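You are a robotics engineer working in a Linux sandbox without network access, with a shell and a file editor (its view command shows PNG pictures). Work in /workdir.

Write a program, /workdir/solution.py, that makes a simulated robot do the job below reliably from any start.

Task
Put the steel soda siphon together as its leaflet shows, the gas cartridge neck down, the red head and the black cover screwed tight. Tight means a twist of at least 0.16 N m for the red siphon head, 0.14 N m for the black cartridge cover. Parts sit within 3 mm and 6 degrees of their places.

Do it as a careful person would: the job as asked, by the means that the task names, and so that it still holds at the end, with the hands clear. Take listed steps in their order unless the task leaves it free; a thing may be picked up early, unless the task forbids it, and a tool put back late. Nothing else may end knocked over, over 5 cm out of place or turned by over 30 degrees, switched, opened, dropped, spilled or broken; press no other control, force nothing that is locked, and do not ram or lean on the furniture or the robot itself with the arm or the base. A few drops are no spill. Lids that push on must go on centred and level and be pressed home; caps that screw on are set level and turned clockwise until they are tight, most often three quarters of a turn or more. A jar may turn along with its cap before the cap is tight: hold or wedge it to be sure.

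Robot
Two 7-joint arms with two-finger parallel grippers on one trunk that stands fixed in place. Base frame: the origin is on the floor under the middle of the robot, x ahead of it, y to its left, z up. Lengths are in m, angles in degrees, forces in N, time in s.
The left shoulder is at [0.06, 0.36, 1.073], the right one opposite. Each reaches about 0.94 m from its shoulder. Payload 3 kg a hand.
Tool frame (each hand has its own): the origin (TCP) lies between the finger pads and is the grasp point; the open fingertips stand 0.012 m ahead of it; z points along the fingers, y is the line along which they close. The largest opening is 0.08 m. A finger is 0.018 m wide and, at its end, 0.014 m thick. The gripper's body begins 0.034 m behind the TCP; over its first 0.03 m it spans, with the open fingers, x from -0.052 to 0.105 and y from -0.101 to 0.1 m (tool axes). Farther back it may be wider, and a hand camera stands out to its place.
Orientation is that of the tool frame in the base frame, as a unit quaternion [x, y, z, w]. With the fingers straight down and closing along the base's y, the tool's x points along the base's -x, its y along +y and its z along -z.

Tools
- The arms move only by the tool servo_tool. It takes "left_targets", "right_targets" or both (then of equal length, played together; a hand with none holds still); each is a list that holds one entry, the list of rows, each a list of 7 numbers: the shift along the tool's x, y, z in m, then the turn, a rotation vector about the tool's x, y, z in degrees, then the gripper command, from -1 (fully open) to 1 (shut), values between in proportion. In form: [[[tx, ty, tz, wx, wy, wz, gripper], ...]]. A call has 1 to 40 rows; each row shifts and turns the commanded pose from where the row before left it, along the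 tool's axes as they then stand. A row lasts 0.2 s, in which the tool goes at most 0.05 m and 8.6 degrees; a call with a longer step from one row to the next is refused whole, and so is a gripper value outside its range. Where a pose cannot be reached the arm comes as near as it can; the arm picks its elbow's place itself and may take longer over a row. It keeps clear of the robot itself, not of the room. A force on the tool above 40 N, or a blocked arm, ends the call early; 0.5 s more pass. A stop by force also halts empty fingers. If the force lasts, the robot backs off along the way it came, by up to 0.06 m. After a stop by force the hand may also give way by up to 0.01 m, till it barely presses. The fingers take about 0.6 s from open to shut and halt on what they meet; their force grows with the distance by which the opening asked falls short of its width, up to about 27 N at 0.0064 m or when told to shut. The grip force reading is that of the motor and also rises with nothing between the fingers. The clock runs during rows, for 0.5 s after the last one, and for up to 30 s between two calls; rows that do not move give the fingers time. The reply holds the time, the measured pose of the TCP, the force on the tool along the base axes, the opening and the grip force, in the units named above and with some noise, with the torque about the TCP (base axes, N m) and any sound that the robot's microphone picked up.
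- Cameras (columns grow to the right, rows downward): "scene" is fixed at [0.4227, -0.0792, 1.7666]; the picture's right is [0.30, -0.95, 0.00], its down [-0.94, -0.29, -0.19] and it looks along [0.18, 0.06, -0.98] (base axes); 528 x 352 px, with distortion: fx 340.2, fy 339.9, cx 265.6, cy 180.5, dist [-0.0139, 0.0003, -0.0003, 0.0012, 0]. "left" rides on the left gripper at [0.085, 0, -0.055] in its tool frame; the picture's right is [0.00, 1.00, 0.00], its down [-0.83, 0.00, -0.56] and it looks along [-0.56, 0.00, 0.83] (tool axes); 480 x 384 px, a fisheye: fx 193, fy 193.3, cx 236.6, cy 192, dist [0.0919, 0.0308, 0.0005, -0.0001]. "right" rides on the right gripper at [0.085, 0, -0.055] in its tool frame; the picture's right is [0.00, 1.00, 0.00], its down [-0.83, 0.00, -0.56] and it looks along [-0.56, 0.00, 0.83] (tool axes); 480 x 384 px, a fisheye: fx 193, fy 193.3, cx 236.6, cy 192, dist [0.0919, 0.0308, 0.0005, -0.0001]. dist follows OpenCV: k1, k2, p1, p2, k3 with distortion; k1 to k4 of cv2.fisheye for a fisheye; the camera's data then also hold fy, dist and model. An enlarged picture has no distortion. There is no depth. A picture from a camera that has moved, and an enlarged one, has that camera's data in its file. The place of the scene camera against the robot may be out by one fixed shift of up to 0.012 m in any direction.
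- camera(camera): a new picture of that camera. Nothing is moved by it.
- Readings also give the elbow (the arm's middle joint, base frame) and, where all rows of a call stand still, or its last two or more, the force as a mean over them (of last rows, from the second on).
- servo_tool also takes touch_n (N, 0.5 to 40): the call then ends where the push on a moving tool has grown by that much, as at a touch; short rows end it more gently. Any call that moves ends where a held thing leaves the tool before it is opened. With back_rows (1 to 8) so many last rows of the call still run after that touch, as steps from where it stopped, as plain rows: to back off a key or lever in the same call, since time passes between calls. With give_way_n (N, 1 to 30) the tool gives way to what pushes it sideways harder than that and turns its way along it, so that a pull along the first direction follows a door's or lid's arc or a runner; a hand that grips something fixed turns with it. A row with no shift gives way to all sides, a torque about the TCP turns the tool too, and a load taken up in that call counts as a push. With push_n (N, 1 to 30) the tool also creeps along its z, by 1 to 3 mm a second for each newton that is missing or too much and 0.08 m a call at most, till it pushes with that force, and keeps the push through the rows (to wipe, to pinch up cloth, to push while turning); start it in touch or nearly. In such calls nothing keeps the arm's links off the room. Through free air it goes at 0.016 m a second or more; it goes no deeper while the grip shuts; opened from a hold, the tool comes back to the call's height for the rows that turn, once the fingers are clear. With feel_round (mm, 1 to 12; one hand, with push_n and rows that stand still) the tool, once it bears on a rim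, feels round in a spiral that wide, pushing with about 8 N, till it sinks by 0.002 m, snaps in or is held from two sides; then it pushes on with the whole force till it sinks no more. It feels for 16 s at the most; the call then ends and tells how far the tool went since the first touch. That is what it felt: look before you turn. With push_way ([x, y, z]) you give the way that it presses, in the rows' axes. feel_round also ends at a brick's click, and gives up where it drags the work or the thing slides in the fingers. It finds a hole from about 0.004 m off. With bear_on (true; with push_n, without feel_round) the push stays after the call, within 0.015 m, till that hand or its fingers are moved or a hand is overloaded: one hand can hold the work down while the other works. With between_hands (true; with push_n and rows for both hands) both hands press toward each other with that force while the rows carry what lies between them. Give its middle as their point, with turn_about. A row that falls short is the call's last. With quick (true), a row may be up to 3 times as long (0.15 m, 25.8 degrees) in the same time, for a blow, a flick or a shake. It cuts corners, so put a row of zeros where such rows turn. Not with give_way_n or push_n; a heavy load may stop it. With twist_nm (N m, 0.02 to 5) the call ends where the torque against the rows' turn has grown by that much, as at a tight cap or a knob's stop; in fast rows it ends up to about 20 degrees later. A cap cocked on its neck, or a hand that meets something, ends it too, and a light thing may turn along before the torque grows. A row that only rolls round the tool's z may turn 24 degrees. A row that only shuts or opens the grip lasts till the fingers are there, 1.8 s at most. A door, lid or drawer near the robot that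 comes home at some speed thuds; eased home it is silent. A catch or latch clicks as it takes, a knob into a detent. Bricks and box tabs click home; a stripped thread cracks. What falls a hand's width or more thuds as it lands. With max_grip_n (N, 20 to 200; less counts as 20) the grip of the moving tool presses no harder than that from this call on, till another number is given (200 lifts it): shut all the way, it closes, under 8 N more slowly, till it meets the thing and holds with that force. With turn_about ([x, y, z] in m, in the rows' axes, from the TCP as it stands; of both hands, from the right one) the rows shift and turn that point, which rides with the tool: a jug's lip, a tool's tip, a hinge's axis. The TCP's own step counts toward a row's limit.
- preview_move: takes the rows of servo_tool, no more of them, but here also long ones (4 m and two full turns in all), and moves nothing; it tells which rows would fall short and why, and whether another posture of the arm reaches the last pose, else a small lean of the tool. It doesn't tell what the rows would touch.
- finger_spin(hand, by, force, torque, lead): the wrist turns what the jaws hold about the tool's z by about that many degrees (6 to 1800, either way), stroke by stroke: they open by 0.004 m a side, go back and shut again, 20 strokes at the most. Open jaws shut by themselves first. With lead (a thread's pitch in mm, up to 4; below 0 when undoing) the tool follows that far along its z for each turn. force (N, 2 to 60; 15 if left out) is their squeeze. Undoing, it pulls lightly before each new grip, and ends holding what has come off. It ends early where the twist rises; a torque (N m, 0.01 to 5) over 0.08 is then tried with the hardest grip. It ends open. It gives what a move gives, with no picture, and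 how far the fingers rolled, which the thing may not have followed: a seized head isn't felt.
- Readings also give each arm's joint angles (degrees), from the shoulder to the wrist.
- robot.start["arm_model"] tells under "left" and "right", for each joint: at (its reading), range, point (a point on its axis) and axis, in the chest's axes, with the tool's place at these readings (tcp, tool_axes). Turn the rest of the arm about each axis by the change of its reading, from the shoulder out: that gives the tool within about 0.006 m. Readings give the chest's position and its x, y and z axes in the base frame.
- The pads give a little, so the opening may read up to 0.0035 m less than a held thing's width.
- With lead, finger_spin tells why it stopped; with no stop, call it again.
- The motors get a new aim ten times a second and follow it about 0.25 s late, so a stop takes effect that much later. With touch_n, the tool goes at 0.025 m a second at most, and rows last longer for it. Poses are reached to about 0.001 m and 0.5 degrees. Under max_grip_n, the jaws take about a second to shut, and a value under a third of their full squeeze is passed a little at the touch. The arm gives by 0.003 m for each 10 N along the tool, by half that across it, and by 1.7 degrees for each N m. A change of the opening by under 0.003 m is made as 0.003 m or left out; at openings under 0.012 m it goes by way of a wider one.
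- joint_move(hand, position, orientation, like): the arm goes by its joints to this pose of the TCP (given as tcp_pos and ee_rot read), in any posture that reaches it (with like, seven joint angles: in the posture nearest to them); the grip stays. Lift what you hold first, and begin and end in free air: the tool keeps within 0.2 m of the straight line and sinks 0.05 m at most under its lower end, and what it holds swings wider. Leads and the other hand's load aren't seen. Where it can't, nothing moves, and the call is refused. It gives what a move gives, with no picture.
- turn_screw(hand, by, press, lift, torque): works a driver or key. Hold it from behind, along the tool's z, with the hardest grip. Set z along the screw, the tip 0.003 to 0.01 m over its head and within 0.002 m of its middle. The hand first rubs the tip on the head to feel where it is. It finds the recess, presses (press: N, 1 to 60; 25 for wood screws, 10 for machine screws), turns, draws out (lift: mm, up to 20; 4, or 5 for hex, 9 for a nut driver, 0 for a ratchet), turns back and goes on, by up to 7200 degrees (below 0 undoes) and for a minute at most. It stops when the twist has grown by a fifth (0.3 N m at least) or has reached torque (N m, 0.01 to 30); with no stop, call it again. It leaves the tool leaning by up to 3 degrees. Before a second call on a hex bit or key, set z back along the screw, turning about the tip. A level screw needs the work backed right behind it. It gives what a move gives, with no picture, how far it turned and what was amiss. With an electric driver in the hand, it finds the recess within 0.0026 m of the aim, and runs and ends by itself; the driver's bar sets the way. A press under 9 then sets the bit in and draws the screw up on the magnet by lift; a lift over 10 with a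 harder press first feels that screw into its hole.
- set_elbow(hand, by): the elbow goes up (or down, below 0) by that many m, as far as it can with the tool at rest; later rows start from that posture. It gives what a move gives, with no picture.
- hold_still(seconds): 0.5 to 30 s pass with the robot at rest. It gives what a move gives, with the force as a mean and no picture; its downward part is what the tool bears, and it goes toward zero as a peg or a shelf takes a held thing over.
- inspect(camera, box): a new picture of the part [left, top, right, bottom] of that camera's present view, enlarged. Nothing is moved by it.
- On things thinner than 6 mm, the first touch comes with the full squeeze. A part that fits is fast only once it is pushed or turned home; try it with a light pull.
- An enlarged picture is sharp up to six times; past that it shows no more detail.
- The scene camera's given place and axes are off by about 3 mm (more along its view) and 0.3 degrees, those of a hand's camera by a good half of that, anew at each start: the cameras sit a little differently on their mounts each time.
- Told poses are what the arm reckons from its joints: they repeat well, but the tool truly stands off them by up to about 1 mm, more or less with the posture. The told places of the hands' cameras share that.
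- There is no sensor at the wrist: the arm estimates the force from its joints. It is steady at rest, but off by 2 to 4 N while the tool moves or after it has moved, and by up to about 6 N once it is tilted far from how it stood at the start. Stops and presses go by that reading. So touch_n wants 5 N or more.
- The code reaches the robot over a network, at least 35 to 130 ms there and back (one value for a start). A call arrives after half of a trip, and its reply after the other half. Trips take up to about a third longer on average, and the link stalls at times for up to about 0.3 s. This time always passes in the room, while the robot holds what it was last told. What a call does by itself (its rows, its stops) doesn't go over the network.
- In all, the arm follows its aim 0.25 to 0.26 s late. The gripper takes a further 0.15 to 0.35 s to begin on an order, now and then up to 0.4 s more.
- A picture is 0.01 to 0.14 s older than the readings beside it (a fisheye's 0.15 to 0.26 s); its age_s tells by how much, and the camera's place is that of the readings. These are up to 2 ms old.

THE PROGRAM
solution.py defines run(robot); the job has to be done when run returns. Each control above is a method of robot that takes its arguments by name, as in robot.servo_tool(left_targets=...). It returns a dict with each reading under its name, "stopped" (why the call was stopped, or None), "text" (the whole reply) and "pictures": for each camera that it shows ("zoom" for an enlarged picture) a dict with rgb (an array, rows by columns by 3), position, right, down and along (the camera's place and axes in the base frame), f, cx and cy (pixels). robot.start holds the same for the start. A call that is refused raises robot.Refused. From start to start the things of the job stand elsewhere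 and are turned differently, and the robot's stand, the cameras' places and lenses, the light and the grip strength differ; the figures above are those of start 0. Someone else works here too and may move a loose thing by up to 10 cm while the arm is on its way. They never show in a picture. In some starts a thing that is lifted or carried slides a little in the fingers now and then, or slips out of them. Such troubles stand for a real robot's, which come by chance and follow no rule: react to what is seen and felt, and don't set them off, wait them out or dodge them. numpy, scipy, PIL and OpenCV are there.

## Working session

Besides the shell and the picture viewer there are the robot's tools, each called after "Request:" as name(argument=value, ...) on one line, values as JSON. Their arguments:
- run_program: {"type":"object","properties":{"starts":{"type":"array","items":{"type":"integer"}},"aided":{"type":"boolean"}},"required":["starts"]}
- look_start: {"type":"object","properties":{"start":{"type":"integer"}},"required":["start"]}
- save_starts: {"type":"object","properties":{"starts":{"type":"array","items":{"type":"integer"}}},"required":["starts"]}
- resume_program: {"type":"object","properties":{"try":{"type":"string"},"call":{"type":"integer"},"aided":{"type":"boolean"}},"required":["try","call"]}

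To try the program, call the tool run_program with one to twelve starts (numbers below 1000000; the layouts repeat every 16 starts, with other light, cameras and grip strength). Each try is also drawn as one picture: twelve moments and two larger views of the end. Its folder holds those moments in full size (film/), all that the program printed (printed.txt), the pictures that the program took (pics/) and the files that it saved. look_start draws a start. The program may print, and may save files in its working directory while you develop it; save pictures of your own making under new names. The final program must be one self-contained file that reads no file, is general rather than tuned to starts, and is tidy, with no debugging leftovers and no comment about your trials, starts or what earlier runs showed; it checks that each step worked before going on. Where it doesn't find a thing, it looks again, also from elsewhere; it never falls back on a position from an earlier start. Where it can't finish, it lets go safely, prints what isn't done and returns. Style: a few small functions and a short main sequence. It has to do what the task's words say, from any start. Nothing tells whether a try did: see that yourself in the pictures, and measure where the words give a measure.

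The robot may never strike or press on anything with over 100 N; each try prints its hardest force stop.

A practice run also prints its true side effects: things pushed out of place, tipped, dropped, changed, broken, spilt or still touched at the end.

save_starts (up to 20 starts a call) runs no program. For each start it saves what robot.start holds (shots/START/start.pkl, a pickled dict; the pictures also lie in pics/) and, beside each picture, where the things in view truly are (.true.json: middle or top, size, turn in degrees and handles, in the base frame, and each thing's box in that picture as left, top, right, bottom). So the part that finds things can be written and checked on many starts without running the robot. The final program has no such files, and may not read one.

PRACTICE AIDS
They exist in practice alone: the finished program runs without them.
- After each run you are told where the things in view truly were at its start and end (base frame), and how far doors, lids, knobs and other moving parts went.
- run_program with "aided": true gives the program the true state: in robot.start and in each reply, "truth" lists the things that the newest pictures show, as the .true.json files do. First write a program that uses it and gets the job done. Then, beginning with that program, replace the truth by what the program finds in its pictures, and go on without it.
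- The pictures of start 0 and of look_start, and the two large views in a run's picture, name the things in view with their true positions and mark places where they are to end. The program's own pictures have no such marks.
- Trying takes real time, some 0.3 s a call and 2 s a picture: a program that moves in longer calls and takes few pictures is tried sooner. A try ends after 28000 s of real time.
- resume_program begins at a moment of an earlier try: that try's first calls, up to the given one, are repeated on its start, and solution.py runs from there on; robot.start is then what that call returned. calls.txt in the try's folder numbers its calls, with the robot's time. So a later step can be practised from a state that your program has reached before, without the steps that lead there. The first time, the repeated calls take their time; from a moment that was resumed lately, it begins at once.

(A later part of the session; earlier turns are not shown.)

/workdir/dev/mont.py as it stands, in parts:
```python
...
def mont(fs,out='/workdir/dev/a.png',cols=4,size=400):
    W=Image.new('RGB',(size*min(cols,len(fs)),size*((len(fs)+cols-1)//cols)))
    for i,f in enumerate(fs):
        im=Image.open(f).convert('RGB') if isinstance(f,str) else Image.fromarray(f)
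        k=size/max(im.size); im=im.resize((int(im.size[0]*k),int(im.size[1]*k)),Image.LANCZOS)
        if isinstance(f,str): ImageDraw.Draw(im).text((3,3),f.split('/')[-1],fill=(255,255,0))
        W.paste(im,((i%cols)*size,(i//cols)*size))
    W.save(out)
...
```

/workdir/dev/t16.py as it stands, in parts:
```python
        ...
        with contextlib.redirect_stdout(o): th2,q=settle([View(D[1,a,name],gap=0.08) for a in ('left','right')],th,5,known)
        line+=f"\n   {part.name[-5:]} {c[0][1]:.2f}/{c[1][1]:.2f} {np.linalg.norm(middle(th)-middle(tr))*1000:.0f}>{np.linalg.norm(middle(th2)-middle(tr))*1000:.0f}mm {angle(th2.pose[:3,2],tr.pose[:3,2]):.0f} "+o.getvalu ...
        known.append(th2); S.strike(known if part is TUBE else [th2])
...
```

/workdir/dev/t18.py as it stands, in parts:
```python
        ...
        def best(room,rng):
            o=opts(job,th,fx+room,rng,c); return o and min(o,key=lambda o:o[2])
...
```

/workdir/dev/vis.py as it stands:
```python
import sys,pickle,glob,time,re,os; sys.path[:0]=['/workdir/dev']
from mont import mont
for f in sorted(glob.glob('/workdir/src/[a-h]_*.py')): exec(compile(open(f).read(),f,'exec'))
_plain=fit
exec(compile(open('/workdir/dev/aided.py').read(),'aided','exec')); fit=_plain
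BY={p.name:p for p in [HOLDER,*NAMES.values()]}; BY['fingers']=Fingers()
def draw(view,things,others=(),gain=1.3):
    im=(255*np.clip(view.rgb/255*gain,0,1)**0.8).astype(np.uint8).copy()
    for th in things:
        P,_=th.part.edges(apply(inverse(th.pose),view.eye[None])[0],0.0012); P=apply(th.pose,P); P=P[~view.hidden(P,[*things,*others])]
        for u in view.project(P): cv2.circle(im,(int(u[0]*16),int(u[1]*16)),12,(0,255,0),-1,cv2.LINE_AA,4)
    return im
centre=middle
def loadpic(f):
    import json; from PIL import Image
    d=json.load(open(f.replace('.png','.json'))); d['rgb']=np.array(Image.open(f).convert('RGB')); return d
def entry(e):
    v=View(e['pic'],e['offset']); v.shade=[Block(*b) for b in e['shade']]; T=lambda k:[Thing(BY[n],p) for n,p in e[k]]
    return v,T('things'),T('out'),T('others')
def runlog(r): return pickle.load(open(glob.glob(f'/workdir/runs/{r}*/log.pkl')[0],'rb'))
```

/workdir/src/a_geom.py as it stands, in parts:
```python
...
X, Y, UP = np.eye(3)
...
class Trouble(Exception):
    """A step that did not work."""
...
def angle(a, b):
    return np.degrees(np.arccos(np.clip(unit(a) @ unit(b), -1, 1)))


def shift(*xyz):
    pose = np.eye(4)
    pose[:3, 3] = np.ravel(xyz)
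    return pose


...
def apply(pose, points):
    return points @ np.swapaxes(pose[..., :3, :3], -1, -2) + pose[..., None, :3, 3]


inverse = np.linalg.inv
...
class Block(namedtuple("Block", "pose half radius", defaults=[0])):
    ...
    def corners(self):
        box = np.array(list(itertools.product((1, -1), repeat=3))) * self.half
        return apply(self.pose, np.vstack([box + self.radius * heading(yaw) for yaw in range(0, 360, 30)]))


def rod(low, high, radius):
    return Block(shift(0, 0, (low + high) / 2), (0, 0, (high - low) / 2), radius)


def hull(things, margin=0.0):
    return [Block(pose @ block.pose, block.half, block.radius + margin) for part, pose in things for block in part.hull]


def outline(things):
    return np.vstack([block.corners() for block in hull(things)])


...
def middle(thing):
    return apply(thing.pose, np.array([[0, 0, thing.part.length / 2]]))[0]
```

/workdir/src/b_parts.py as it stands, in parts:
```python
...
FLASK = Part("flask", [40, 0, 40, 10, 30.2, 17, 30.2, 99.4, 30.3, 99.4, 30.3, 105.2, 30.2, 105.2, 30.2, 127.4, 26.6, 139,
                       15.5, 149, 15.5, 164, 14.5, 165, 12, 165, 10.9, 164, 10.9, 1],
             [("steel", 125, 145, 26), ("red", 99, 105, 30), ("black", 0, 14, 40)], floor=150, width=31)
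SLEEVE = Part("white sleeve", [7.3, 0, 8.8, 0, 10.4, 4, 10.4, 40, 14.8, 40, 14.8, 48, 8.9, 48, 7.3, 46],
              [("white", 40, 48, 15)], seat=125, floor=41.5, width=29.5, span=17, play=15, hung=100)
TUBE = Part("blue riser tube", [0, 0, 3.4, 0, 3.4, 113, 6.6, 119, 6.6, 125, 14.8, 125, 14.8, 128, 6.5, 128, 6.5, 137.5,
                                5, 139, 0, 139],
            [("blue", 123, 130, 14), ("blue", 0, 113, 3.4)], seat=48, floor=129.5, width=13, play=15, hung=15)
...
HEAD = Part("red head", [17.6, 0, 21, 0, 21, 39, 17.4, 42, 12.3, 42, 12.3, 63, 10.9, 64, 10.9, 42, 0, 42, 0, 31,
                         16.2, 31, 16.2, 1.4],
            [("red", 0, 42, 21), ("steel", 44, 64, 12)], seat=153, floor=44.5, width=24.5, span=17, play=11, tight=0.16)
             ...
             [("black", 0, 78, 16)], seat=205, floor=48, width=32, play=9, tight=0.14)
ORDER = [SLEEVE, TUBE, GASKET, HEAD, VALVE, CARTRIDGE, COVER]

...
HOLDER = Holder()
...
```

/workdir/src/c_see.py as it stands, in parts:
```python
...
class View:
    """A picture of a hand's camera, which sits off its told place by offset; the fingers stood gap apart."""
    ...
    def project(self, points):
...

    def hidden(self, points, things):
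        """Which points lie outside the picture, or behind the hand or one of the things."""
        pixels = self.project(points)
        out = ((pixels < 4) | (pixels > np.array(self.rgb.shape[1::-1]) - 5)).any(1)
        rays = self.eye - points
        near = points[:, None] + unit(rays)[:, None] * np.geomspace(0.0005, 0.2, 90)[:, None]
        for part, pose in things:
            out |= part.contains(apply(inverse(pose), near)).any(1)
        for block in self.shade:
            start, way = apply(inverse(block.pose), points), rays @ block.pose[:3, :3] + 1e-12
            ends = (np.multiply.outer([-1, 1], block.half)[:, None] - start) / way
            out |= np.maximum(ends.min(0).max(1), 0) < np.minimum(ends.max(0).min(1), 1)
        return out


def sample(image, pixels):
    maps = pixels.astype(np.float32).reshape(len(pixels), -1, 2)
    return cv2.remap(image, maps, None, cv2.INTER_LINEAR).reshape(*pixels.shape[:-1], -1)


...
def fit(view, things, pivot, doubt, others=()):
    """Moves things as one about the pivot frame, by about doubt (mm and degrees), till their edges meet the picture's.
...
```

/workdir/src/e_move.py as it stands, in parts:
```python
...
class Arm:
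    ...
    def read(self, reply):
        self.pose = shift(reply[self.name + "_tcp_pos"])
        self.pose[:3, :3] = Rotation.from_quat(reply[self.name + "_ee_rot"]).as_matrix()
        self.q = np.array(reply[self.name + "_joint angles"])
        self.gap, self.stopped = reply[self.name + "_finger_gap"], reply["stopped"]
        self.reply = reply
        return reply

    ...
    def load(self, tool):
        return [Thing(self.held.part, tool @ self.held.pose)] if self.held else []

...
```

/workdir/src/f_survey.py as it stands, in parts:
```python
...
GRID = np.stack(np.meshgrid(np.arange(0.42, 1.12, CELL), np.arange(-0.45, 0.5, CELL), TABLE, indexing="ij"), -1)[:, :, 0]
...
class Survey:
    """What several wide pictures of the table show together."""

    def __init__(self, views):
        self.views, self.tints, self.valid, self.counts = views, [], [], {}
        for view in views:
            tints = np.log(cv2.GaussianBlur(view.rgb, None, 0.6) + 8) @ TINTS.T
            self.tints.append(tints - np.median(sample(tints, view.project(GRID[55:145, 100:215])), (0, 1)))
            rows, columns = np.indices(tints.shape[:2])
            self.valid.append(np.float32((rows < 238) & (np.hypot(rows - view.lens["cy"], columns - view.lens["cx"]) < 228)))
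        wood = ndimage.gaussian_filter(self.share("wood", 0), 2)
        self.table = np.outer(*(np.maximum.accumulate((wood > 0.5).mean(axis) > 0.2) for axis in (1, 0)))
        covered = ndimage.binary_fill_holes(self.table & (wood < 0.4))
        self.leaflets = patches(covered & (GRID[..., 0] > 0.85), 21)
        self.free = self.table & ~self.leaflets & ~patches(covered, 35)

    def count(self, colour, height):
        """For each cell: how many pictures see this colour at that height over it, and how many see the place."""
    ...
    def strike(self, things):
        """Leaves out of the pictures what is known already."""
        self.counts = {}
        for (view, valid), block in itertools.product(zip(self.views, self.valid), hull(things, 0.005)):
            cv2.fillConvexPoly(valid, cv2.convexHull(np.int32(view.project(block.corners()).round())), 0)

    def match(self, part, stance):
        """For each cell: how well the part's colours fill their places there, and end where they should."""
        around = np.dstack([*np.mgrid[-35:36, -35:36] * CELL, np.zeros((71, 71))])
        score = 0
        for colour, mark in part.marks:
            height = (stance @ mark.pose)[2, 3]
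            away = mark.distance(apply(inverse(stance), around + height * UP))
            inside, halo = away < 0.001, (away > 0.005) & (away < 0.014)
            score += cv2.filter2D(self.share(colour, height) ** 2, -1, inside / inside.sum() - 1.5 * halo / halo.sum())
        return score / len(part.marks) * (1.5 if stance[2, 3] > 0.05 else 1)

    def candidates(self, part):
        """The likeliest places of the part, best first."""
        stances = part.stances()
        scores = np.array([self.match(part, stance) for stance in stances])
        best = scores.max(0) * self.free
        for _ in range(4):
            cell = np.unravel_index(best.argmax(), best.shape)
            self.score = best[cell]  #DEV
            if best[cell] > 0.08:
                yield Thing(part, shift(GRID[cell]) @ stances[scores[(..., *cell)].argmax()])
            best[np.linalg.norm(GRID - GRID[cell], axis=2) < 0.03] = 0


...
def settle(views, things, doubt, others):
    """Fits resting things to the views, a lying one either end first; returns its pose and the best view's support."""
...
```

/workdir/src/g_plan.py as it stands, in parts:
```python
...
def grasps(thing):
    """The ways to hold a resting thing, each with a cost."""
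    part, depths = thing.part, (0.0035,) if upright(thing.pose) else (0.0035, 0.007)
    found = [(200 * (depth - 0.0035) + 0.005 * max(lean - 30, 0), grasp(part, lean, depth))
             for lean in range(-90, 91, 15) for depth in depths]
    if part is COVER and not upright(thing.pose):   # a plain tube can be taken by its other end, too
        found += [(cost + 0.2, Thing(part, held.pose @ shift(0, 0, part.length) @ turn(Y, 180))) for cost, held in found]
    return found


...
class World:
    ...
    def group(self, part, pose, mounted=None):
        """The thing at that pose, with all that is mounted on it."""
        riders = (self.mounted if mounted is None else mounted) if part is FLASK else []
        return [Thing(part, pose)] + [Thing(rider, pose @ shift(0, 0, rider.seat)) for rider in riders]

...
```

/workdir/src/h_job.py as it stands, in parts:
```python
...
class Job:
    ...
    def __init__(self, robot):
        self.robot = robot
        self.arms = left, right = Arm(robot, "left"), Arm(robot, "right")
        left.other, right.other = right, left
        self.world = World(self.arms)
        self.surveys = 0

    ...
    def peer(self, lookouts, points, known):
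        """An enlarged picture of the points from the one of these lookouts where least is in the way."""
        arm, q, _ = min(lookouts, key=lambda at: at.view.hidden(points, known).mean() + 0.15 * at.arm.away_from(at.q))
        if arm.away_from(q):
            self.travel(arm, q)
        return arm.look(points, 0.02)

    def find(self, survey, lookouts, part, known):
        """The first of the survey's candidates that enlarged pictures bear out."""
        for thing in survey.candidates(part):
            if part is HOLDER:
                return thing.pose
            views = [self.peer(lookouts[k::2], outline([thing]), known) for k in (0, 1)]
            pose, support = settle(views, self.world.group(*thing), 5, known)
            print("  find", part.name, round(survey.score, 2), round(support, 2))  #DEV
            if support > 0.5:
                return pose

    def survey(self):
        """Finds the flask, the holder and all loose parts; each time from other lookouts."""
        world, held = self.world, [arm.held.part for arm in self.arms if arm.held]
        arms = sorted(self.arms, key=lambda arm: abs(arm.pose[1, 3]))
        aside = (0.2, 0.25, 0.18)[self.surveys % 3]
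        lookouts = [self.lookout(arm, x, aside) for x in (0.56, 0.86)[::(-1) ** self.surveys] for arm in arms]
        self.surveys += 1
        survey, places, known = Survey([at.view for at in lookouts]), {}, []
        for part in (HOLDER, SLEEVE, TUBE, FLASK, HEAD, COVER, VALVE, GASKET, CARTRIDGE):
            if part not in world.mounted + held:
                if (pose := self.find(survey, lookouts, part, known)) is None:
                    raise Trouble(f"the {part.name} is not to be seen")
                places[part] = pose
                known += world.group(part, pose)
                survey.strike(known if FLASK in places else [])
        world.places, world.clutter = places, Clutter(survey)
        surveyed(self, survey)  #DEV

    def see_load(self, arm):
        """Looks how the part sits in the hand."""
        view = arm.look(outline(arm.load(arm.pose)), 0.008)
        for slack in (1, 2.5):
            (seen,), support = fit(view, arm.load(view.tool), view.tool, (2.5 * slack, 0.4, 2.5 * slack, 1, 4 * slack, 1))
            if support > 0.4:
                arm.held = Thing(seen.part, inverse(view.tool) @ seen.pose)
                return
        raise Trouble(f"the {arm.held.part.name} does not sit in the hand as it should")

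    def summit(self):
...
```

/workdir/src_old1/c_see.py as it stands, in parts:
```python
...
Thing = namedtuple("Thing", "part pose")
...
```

View /workdir/dev/a.png

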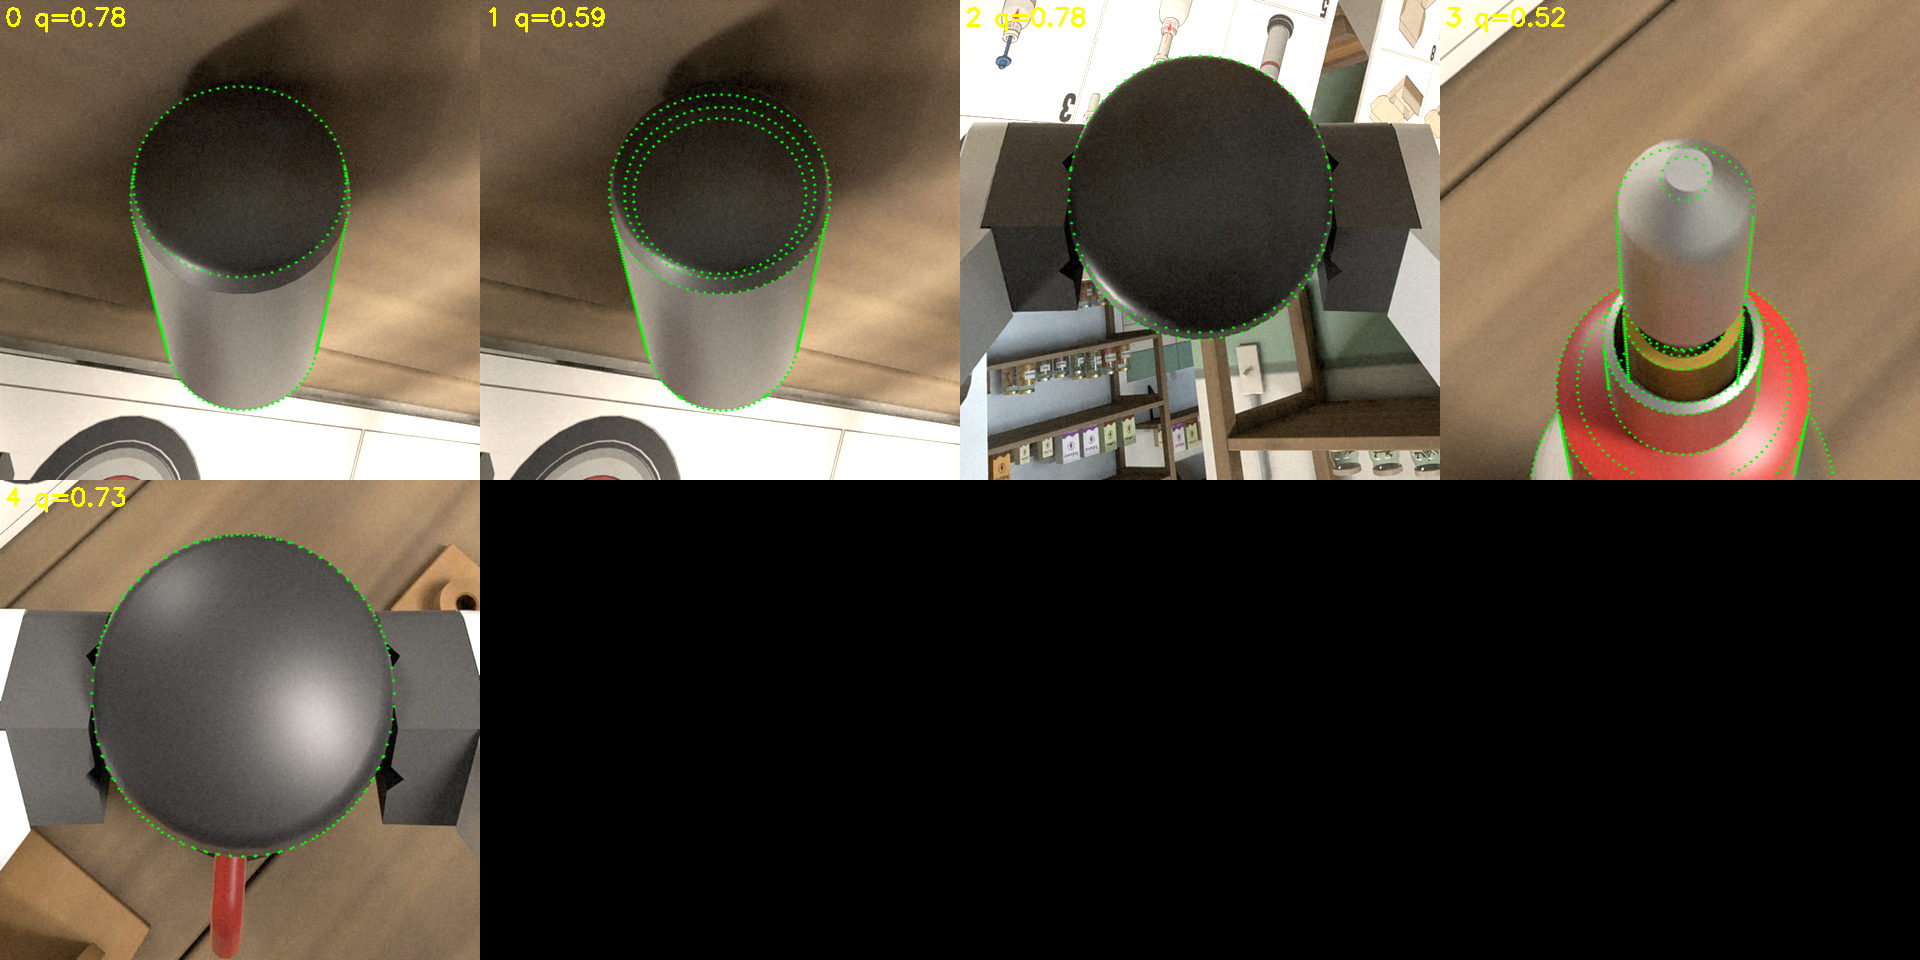

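```bash
cd /workdir/dev && cat > t22.py <<'P'
from vis import *
def sv(run,n):
    S=pickle.load(open(glob.glob(f'/workdir/runs/{run}*/survey{n}.pkl')[0],'rb'))
    return [View(s['pic'],s['offset']) for s in S]
if __name__=='__main__':
    views=sv(sys.argv[1],sys.argv[2]); mont([v.rgb.astype(np.uint8) for v in views],cols=2,size=720)
P
python3 t22.py 038 2; cat mont.py
```

```text
import sys,glob
from PIL import Image, ImageDraw
def mont(fs,out='/workdir/dev/a.png',cols=4,size=400):
    W=Image.new('RGB',(size*min(cols,len(fs)),size*((len(fs)+cols-1)//cols)))
    for i,f in enumerate(fs):
        im=Image.open(f).convert('RGB') if isinstance(f,str) else Image.fromarray(f)
        k=size/max(im.size); im=im.resize((int(im.size[0]*k),int(im.size[1]*k)),Image.LANCZOS)
        if isinstance(f,str): ImageDraw.Draw(im).text((3,3),f.split('/')[-1],fill=(255,255,0))
        W.paste(im,((i%cols)*size,(i//cols)*size))
    W.save(out)
if __name__=='__main__':
    mont(sys.argv[3:],cols=int(sys.argv[1]),size=int(sys.argv[2]))
```

View /workdir/dev/a.png

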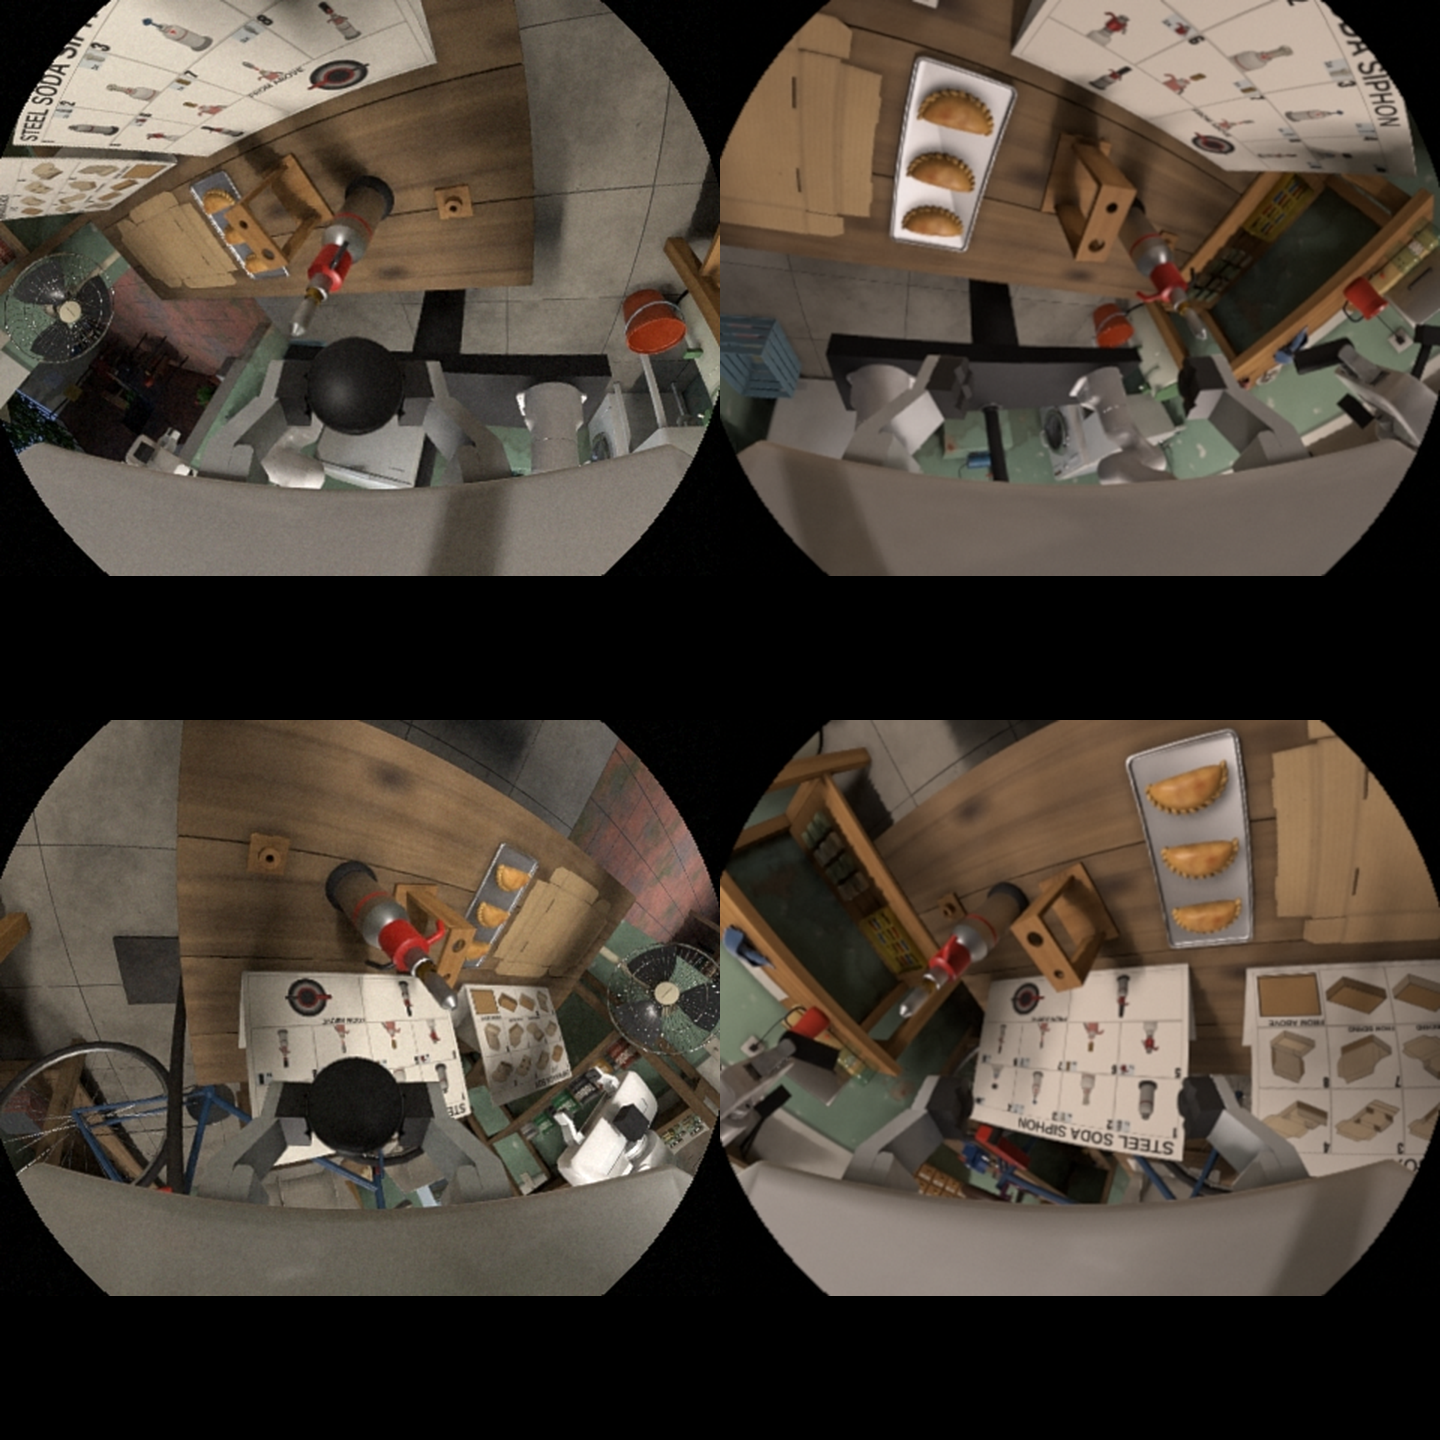

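```bash
cd /workdir && python3 - <<'P'
def sub(p,a,b):
    s=open(p).read(); assert s.count(a)==1,(p,a,s.count(a)); open(p,'w').write(s.replace(a,b))
sub('src/f_survey.py','''    def __init__(self, views):
        self.views, self.tints, self.valid, self.counts = views, [], [], {}
        for view in views:''','''    def __init__(self, views, loads):
        self.views, self.tints, self.valid, self.counts = views, [], [], {}
        for view, load in zip(views, loads):''')
sub('src/f_survey.py','''columns - view.lens["cx"]) < 228)))
''','''columns - view.lens["cx"]) < 228)))
            view.blank(self.valid[-1], load)
''')
sub('src/f_survey.py','''        for (view, valid), block in itertools.product(zip(self.views, self.valid), hull(things, 0.005)):
            cv2.fillConvexPoly(valid, cv2.convexHull(np.int32(view.project(block.corners()).round())), 0)
''','''        for view, valid in zip(self.views, self.valid):
            view.blank(valid, things)
''')
sub('src/c_see.py','''    def hidden(self, points, things):''','''    def blank(self, mask, things):
        for block in hull(things, 0.005):
            cv2.fillConvexPoly(mask, cv2.convexHull(np.int32(self.project(block.corners()).round())), 0)

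    def hidden(self, points, things):''')
sub('src/f_survey.py','''    def match(self, part, stance):
        """For each cell: how well the part's colours fill their places there, and end where they should."""''','''    def match(self, marks, stance):
        """For each cell: how well the colours fill their places there, and end where they should."""''')
sub('src/f_survey.py',"for colour, mark in part.marks:","for colour, mark in marks:")
sub('src/f_survey.py',"score / len(part.marks)","score / len(marks)")
sub('src/f_survey.py','''    def candidates(self, part):
        """The likeliest places of the part, best first."""
        stances = part.stances()
        scores = np.array([self.match(part, stance) for stance in stances])''','''    def candidates(self, part, marks):
        """The likeliest poses of the part, best first."""
        stances = part.stances()
        scores = np.array([self.match(marks, stance) for stance in stances])''')
sub('src/f_survey.py',"""            if best[cell] > 0.08:
                yield Thing(part, shift(GRID[cell]) @ stances[scores[(..., *cell)].argmax()])""","""            if best[cell] > 0.05:
                yield shift(GRID[cell]) @ stances[scores[(..., *cell)].argmax()]""")
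sub('src/h_job.py','''        """The first of the survey's candidates that enlarged pictures bear out."""
        for thing in survey.candidates(part):
            if part is HOLDER:
                return thing.pose
            views = [self.peer(lookouts[k::2], outline([thing]), known) for k in (0, 1)]
            pose, support = settle(views, self.world.group(*thing), 5, known)
''','''        """The first of the survey's candidates that enlarged pictures bear out."""
        marks = CAPPED if part is FLASK and HEAD in self.world.mounted else part.marks
        for pose in survey.candidates(part, marks):
            if part is HOLDER:
                return pose
            things = self.world.group(part, pose)
            views = [self.peer(lookouts[k::2], outline(things[:1]), known) for k in (0, 1)]
            pose, support = settle(views, things, 5, known)
''')
sub('src/b_parts.py','''ORDER = [SLEEVE''','''CAPPED = [("red", rod(0.153, 0.195, 0.021)), FLASK.marks[-1]]   # the flask's colours once the head is on
ORDER = [SLEEVE''')
sub('src/h_job.py','''        survey, places, known = Survey([at.view for at in lookouts]), {}, []
''','''        survey, places, known = Survey([at.view for at in lookouts], [at.arm.load(at.view.tool) for at in lookouts]), {}, []
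''')
sub('src/h_job.py','''        for slack in (1, 2.5):
            (seen,), support = fit(view, arm.load(view.tool), view.tool, (2.5 * slack, 0.4, 2.5 * slack, 1, 4 * slack, 1))
            if support > 0.4:
                arm.held = Thing(seen.part, inverse(view.tool) @ seen.pose)
                return
        raise Trouble(f"the {arm.held.part.name} does not sit in the hand as it should")
''','''        fits = [fit(view, arm.load(view.tool), view.tool, (slide, 0.4, slide, 0.5, swing, 0.5))
                for slide, swing in ((2, 0.3), (3, 4), (7, 12))]
        print("  load", [(round(f[1], 2), round(angle(f[0][0].pose[:3, 2], (view.tool @ arm.held.pose)[:3, 2]), 1), (middle(f[0][0]) - middle(arm.load(view.tool)[0])) * 1000) for f in fits])  #DEV
        (seen,), support = next(found for found in fits if found[1] > max(other[1] for other in fits) - 0.04)
        if support < 0.4:
            raise Trouble(f"the {arm.held.part.name} does not sit in the hand as it should")
        arm.held = Thing(seen.part, inverse(view.tool) @ seen.pose)
''')
sub('src/g_plan.py',"0.005 * max(lean - 30, 0), grasp","0.005 * max(lean - 30, 0) + 0.7 * (lean == -60), grasp")
P
cd dev; cat > t23.py <<'P'
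from vis import *
for run in sys.argv[1:]:
  for i,e in enumerate(runlog(run)):
    if e['doubt'][1]==0.4:
        v,th,out,oth=entry(e)
        fits=[fit(v,th,v.tool,(slide,0.4,slide,0.5,swing,0.5)) for slide,swing in ((2,0.3),(3,4),(7,12))]
        print(i,th[0].part.name,[(round(f[1],2),round(angle(f[0][0].pose[:3,2],th[0].pose[:3,2]),1),(middle(f[0][0])-middle(th[0]))@v.tool[:3,:3]*1000) for f in fits])
P
python3 t23.py 037 038 039 | sed 's/np.float64//g; s/array//g'
```

```text
23 white sleeve [((0.83), (0.2), ([ 0.38, -0.01,  0.23])), ((0.82), (0.2), ([ 0.38, -0.01,  0.23])), ((0.82), (0.3), ([ 0.4 , -0.01,  0.23]))]
25 white sleeve [((0.76), (0.1), ([ 0.16, -0.02, -0.13])), ((0.75), (0.1), ([ 0.15, -0.03, -0.1 ])), ((0.76), (0.1), ([ 0.19, -0.03, -0.15]))]
28 blue riser tube [((0.68), (0.2), ([-1.4 ,  0.21,  0.36])), ((0.74), (2.1), ([-3.99,  0.33,  1.14])), ((0.72), (2.3), ([-4.16,  0.32,  1.12]))]
30 blue riser tube [((0.6), (0.3), ([ 1.31, -0.31, -1.14])), ((0.67), (2.0), ([ 3.05, -0.38, -1.1 ])), ((0.66), (3.4), ([-2.61, -0.65, -0.96]))]
33 gasket [((0.52), (0.3), ([-1.44,  0.1 ,  0.94])), ((0.58), (1.2), ([-2.25,  0.09,  1.56])), ((0.56), (1.0), ([-2.07,  0.1 ,  1.43]))]
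35 gasket [((0.56), (0.1), ([-0.11,  0.  ,  0.09])), ((0.56), (0.1), ([-0.11,  0.01,  0.09])), ((0.56), (0.2), ([-0.2 ,  0.  ,  0.16]))]
39 red head [((0.81), (0.5), ([-0.02,  0.35,  0.44])), ((0.81), (0.6), ([-0.  ,  0.34,  0.4 ])), ((0.81), (0.6), ([-0.02,  0.35,  0.42]))]
41 red head [((0.76), (0.0), ([-0.02,  0.06,  0.08])), ((0.77), (0.1), ([-0.05,  0.06,  0.14])), ((0.76), (0.0), ([-0.01,  0.05,  0.05]))]
2 brass valve [((0.85), (0.3), ([-0.6 ,  0.12, -1.06])), ((0.84), (0.3), ([-0.58,  0.11, -1.08])), ((0.84), (0.3), ([-0.56,  0.11, -1.1 ]))]
4 brass valve [((0.83), (0.0), ([-0.02, -0.  ,  0.03])), ((0.84), (0.0), ([ 0.02, -0.01, -0.01])), ((0.85), (0.1), ([-0.02, -0.02,  0.01]))]
7 gas cartridge [((0.62), (0.3), ([-1.32,  0.21,  0.55])), ((0.66), (0.4), ([-0.28,  0.14, -0.87])), ((0.66), (0.3), ([-0.39,  0.14, -0.77]))]
9 gas cartridge [((0.72), (0.2), ([ 1.05, -0.1 , -1.33])), ((0.71), (0.4), ([ 1.83, -0.13, -2.43])), ((0.72), (0.8), ([ 2.03, -0.13, -2.6 ]))]
13 black cover [((0.76), (0.2), ([-0.  ,  0.12,  1.8 ])), ((0.81), (1.1), ([0.21, 0.13, 2.26])), ((0.8), (6.9), ([2.73, 0.17, 4.01]))]
2 black cover [((0.79), (0.1), ([-0.09,  0.13,  1.58])), ((0.79), (0.6), ([0.04, 0.12, 1.81])), ((0.8), (6.6), ([2.67, 0.11, 3.61]))]
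4 black cover [((0.71), (0.1), ([-0.01, -0.01, -0.01])), ((0.71), (0.2), ([0.02, 0.02, 0.07])), ((0.69), (6.0), ([1.37, 0.12, 3.16]))]
```

```bash
cd /workdir/dev && cat > t24.py <<'P'
from vis import *
L=runlog(sys.argv[1]); ims=[]
for i in map(int,sys.argv[2:]):
    v,th,out,oth=entry(L[i])
    for slide,swing in ((2,0.3),(3,4)):
        f=fit(v,th,v.tool,(slide,0.4,slide,0.5,swing,0.5)); ims.append(draw(v,f[0])); print(f[1],(inverse(v.tool)@f[0][0].pose)[:3,2:].T*1000)
mont(ims,cols=2,size=800)
P
python3 t24.py 037 28 30
```

```text
0.6826685098046292 [[-254.98   -0.8  -966.95]
 [  34.7     0.27  139.67]]
0.7403265471149761 [[-222.91   -2.16 -974.84]
 [  29.89    0.48  140.99]]
0.603843847360678 [[-223.28    1.76 -974.75]
 [  31.09   -0.11  139.84]]
0.6655412951421043 [[-254.55    2.4  -967.06]
 [  35.     -0.22  139.35]]
```

View /workdir/dev/a.png

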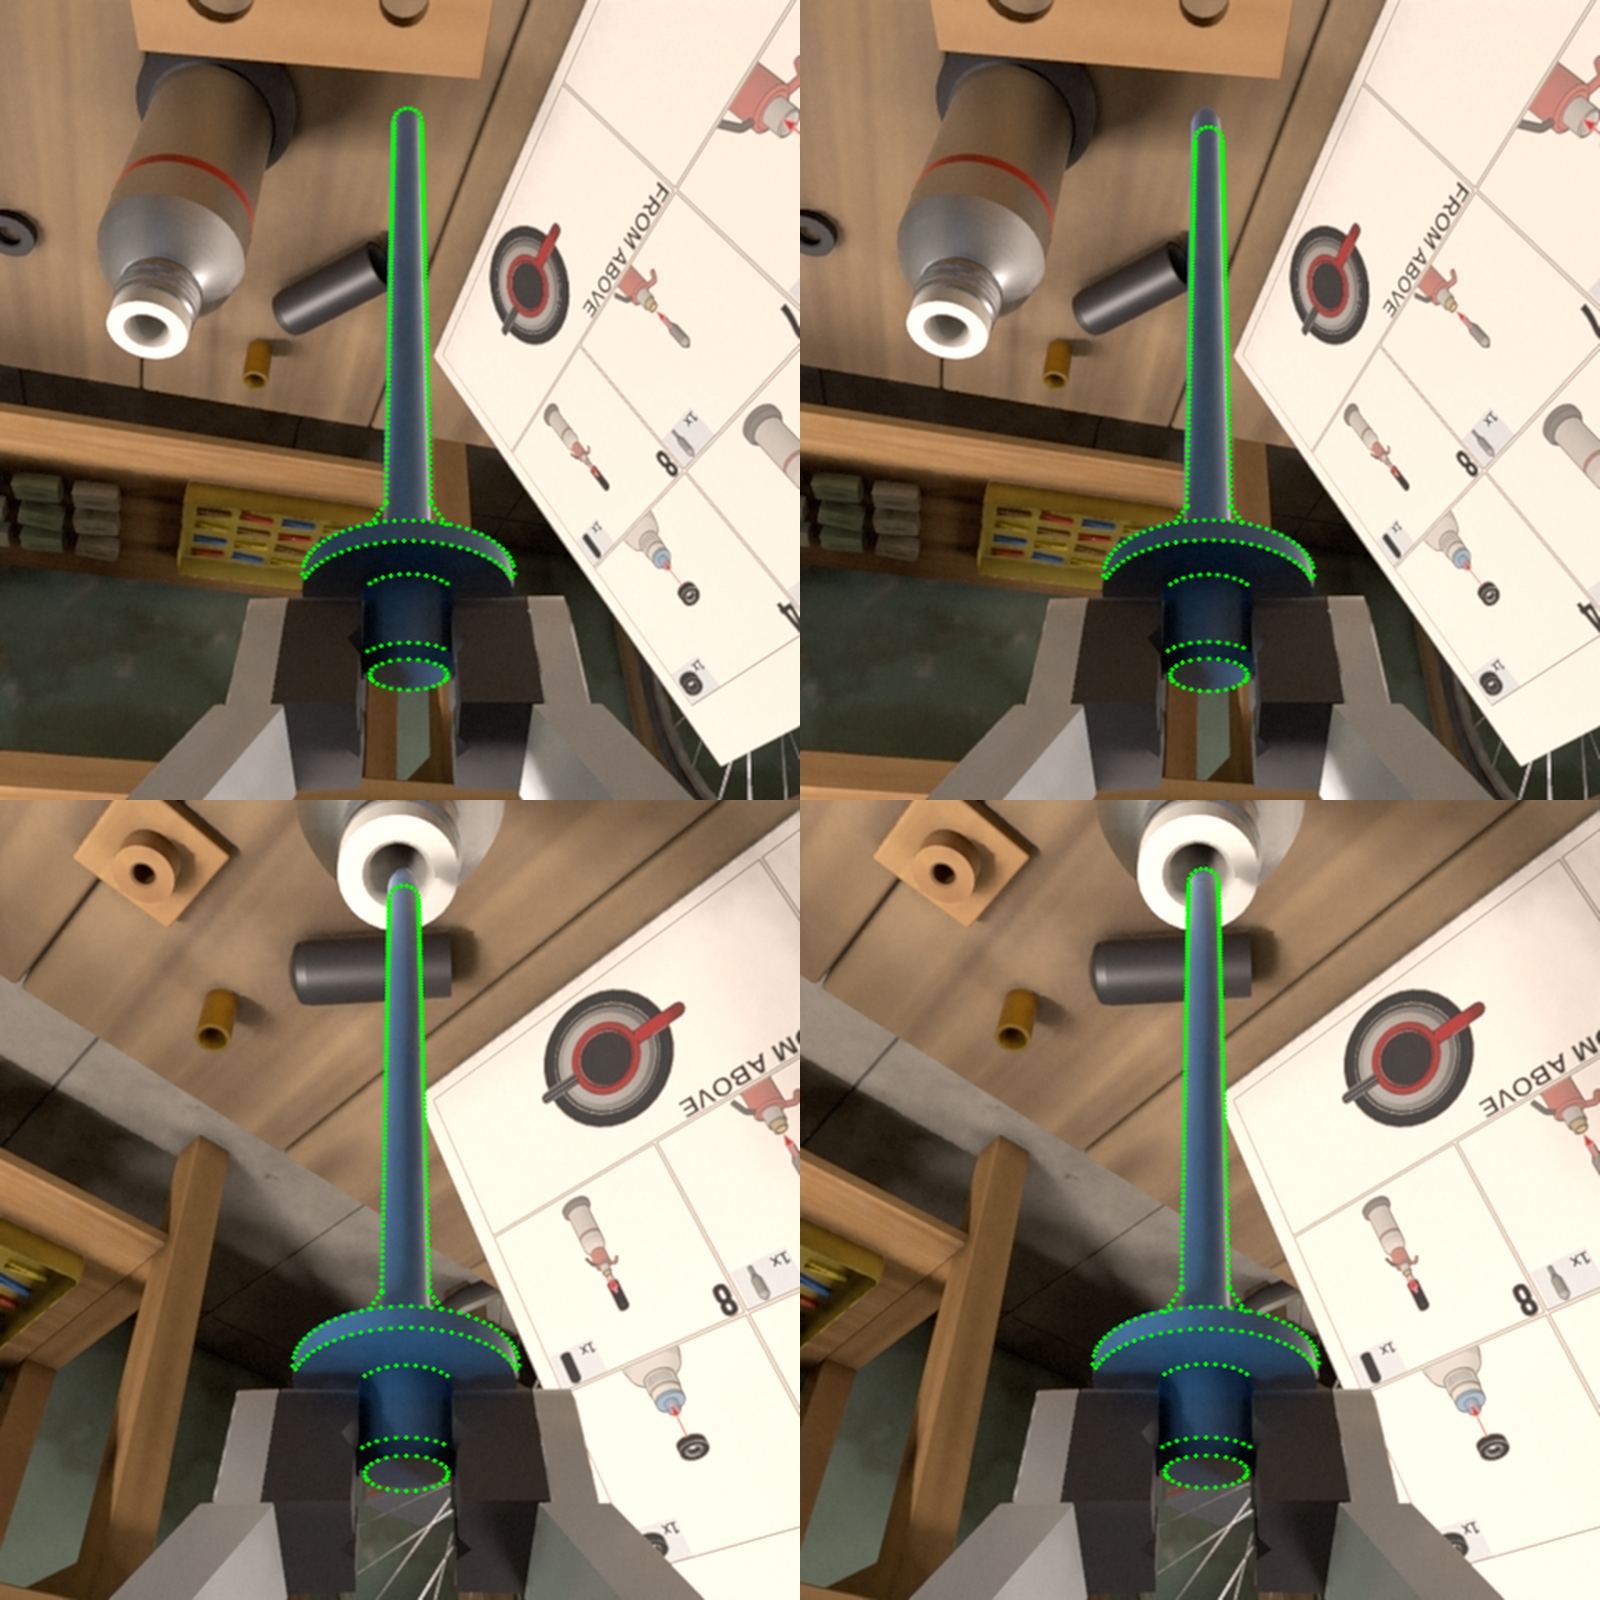

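```bash
cd /workdir/dev && cat > t25.py <<'P'
from vis import *
L=runlog('037'); ims=[]
def unroll(v,pose,z0,z1,r=0.02,res=12000):
    eye=apply(inverse(pose),v.eye[None])[0]; b=np.arctan2(eye[1],eye[0]); side=np.array([-np.sin(b),np.cos(b),0])
    zs=np.arange(z1,z0,-1/res); xs=np.arange(-r,r,1/res)
    P=xs[None,:,None]*side+zs[:,None,None]*UP
    im=np.clip(sample(v.rgb,v.project(apply(pose,P.reshape(-1,3)).reshape(*P.shape)))*1.3,0,255).astype(np.uint8).copy()
    for z in np.arange(np.ceil(z0*200)/200,z1,0.005):
        y=int((z1-z)*res); cv2.line(im,(0,y),(25,y),(0,255,0),1); cv2.putText(im,f'{z*1000:.0f}',(28,y+4),0,0.5,(0,255,0),1)
    for x in np.arange(-0.015,0.0151,0.001): cv2.line(im,(int((x+r)*res),0),(int((x+r)*res),8+8*(round(x*1000)%5==0)),(0,255,0),1)
    return im
if __name__=='__main__':
    for i,sw in ((28,0.3),(30,4)):
        v,th,out,oth=entry(L[i]); f=fit(v,th,v.tool,(2,0.4,2,0.5,sw,0.5))[0][0]
        ims+=[unroll(v,f.pose,-0.015,0.025),unroll(v,f.pose,0.09,0.13)]
    for i,e in enumerate(L):
        if e['things'][0][0]==TUBE.name and e['doubt'][1]!=0.4:
            v,th,out,oth=entry(e); print(i,e['support']); ims+=[unroll(v,out[0].pose,-0.0,0.04),unroll(v,out[0].pose,0.1,0.14)]
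    mont(ims,cols=4,size=480)
P
python3 t25.py
```

```text
4 0.8621051735921564
5 0.8815508679084856
27 0.785225329438045
31 0.8115785155446689
```

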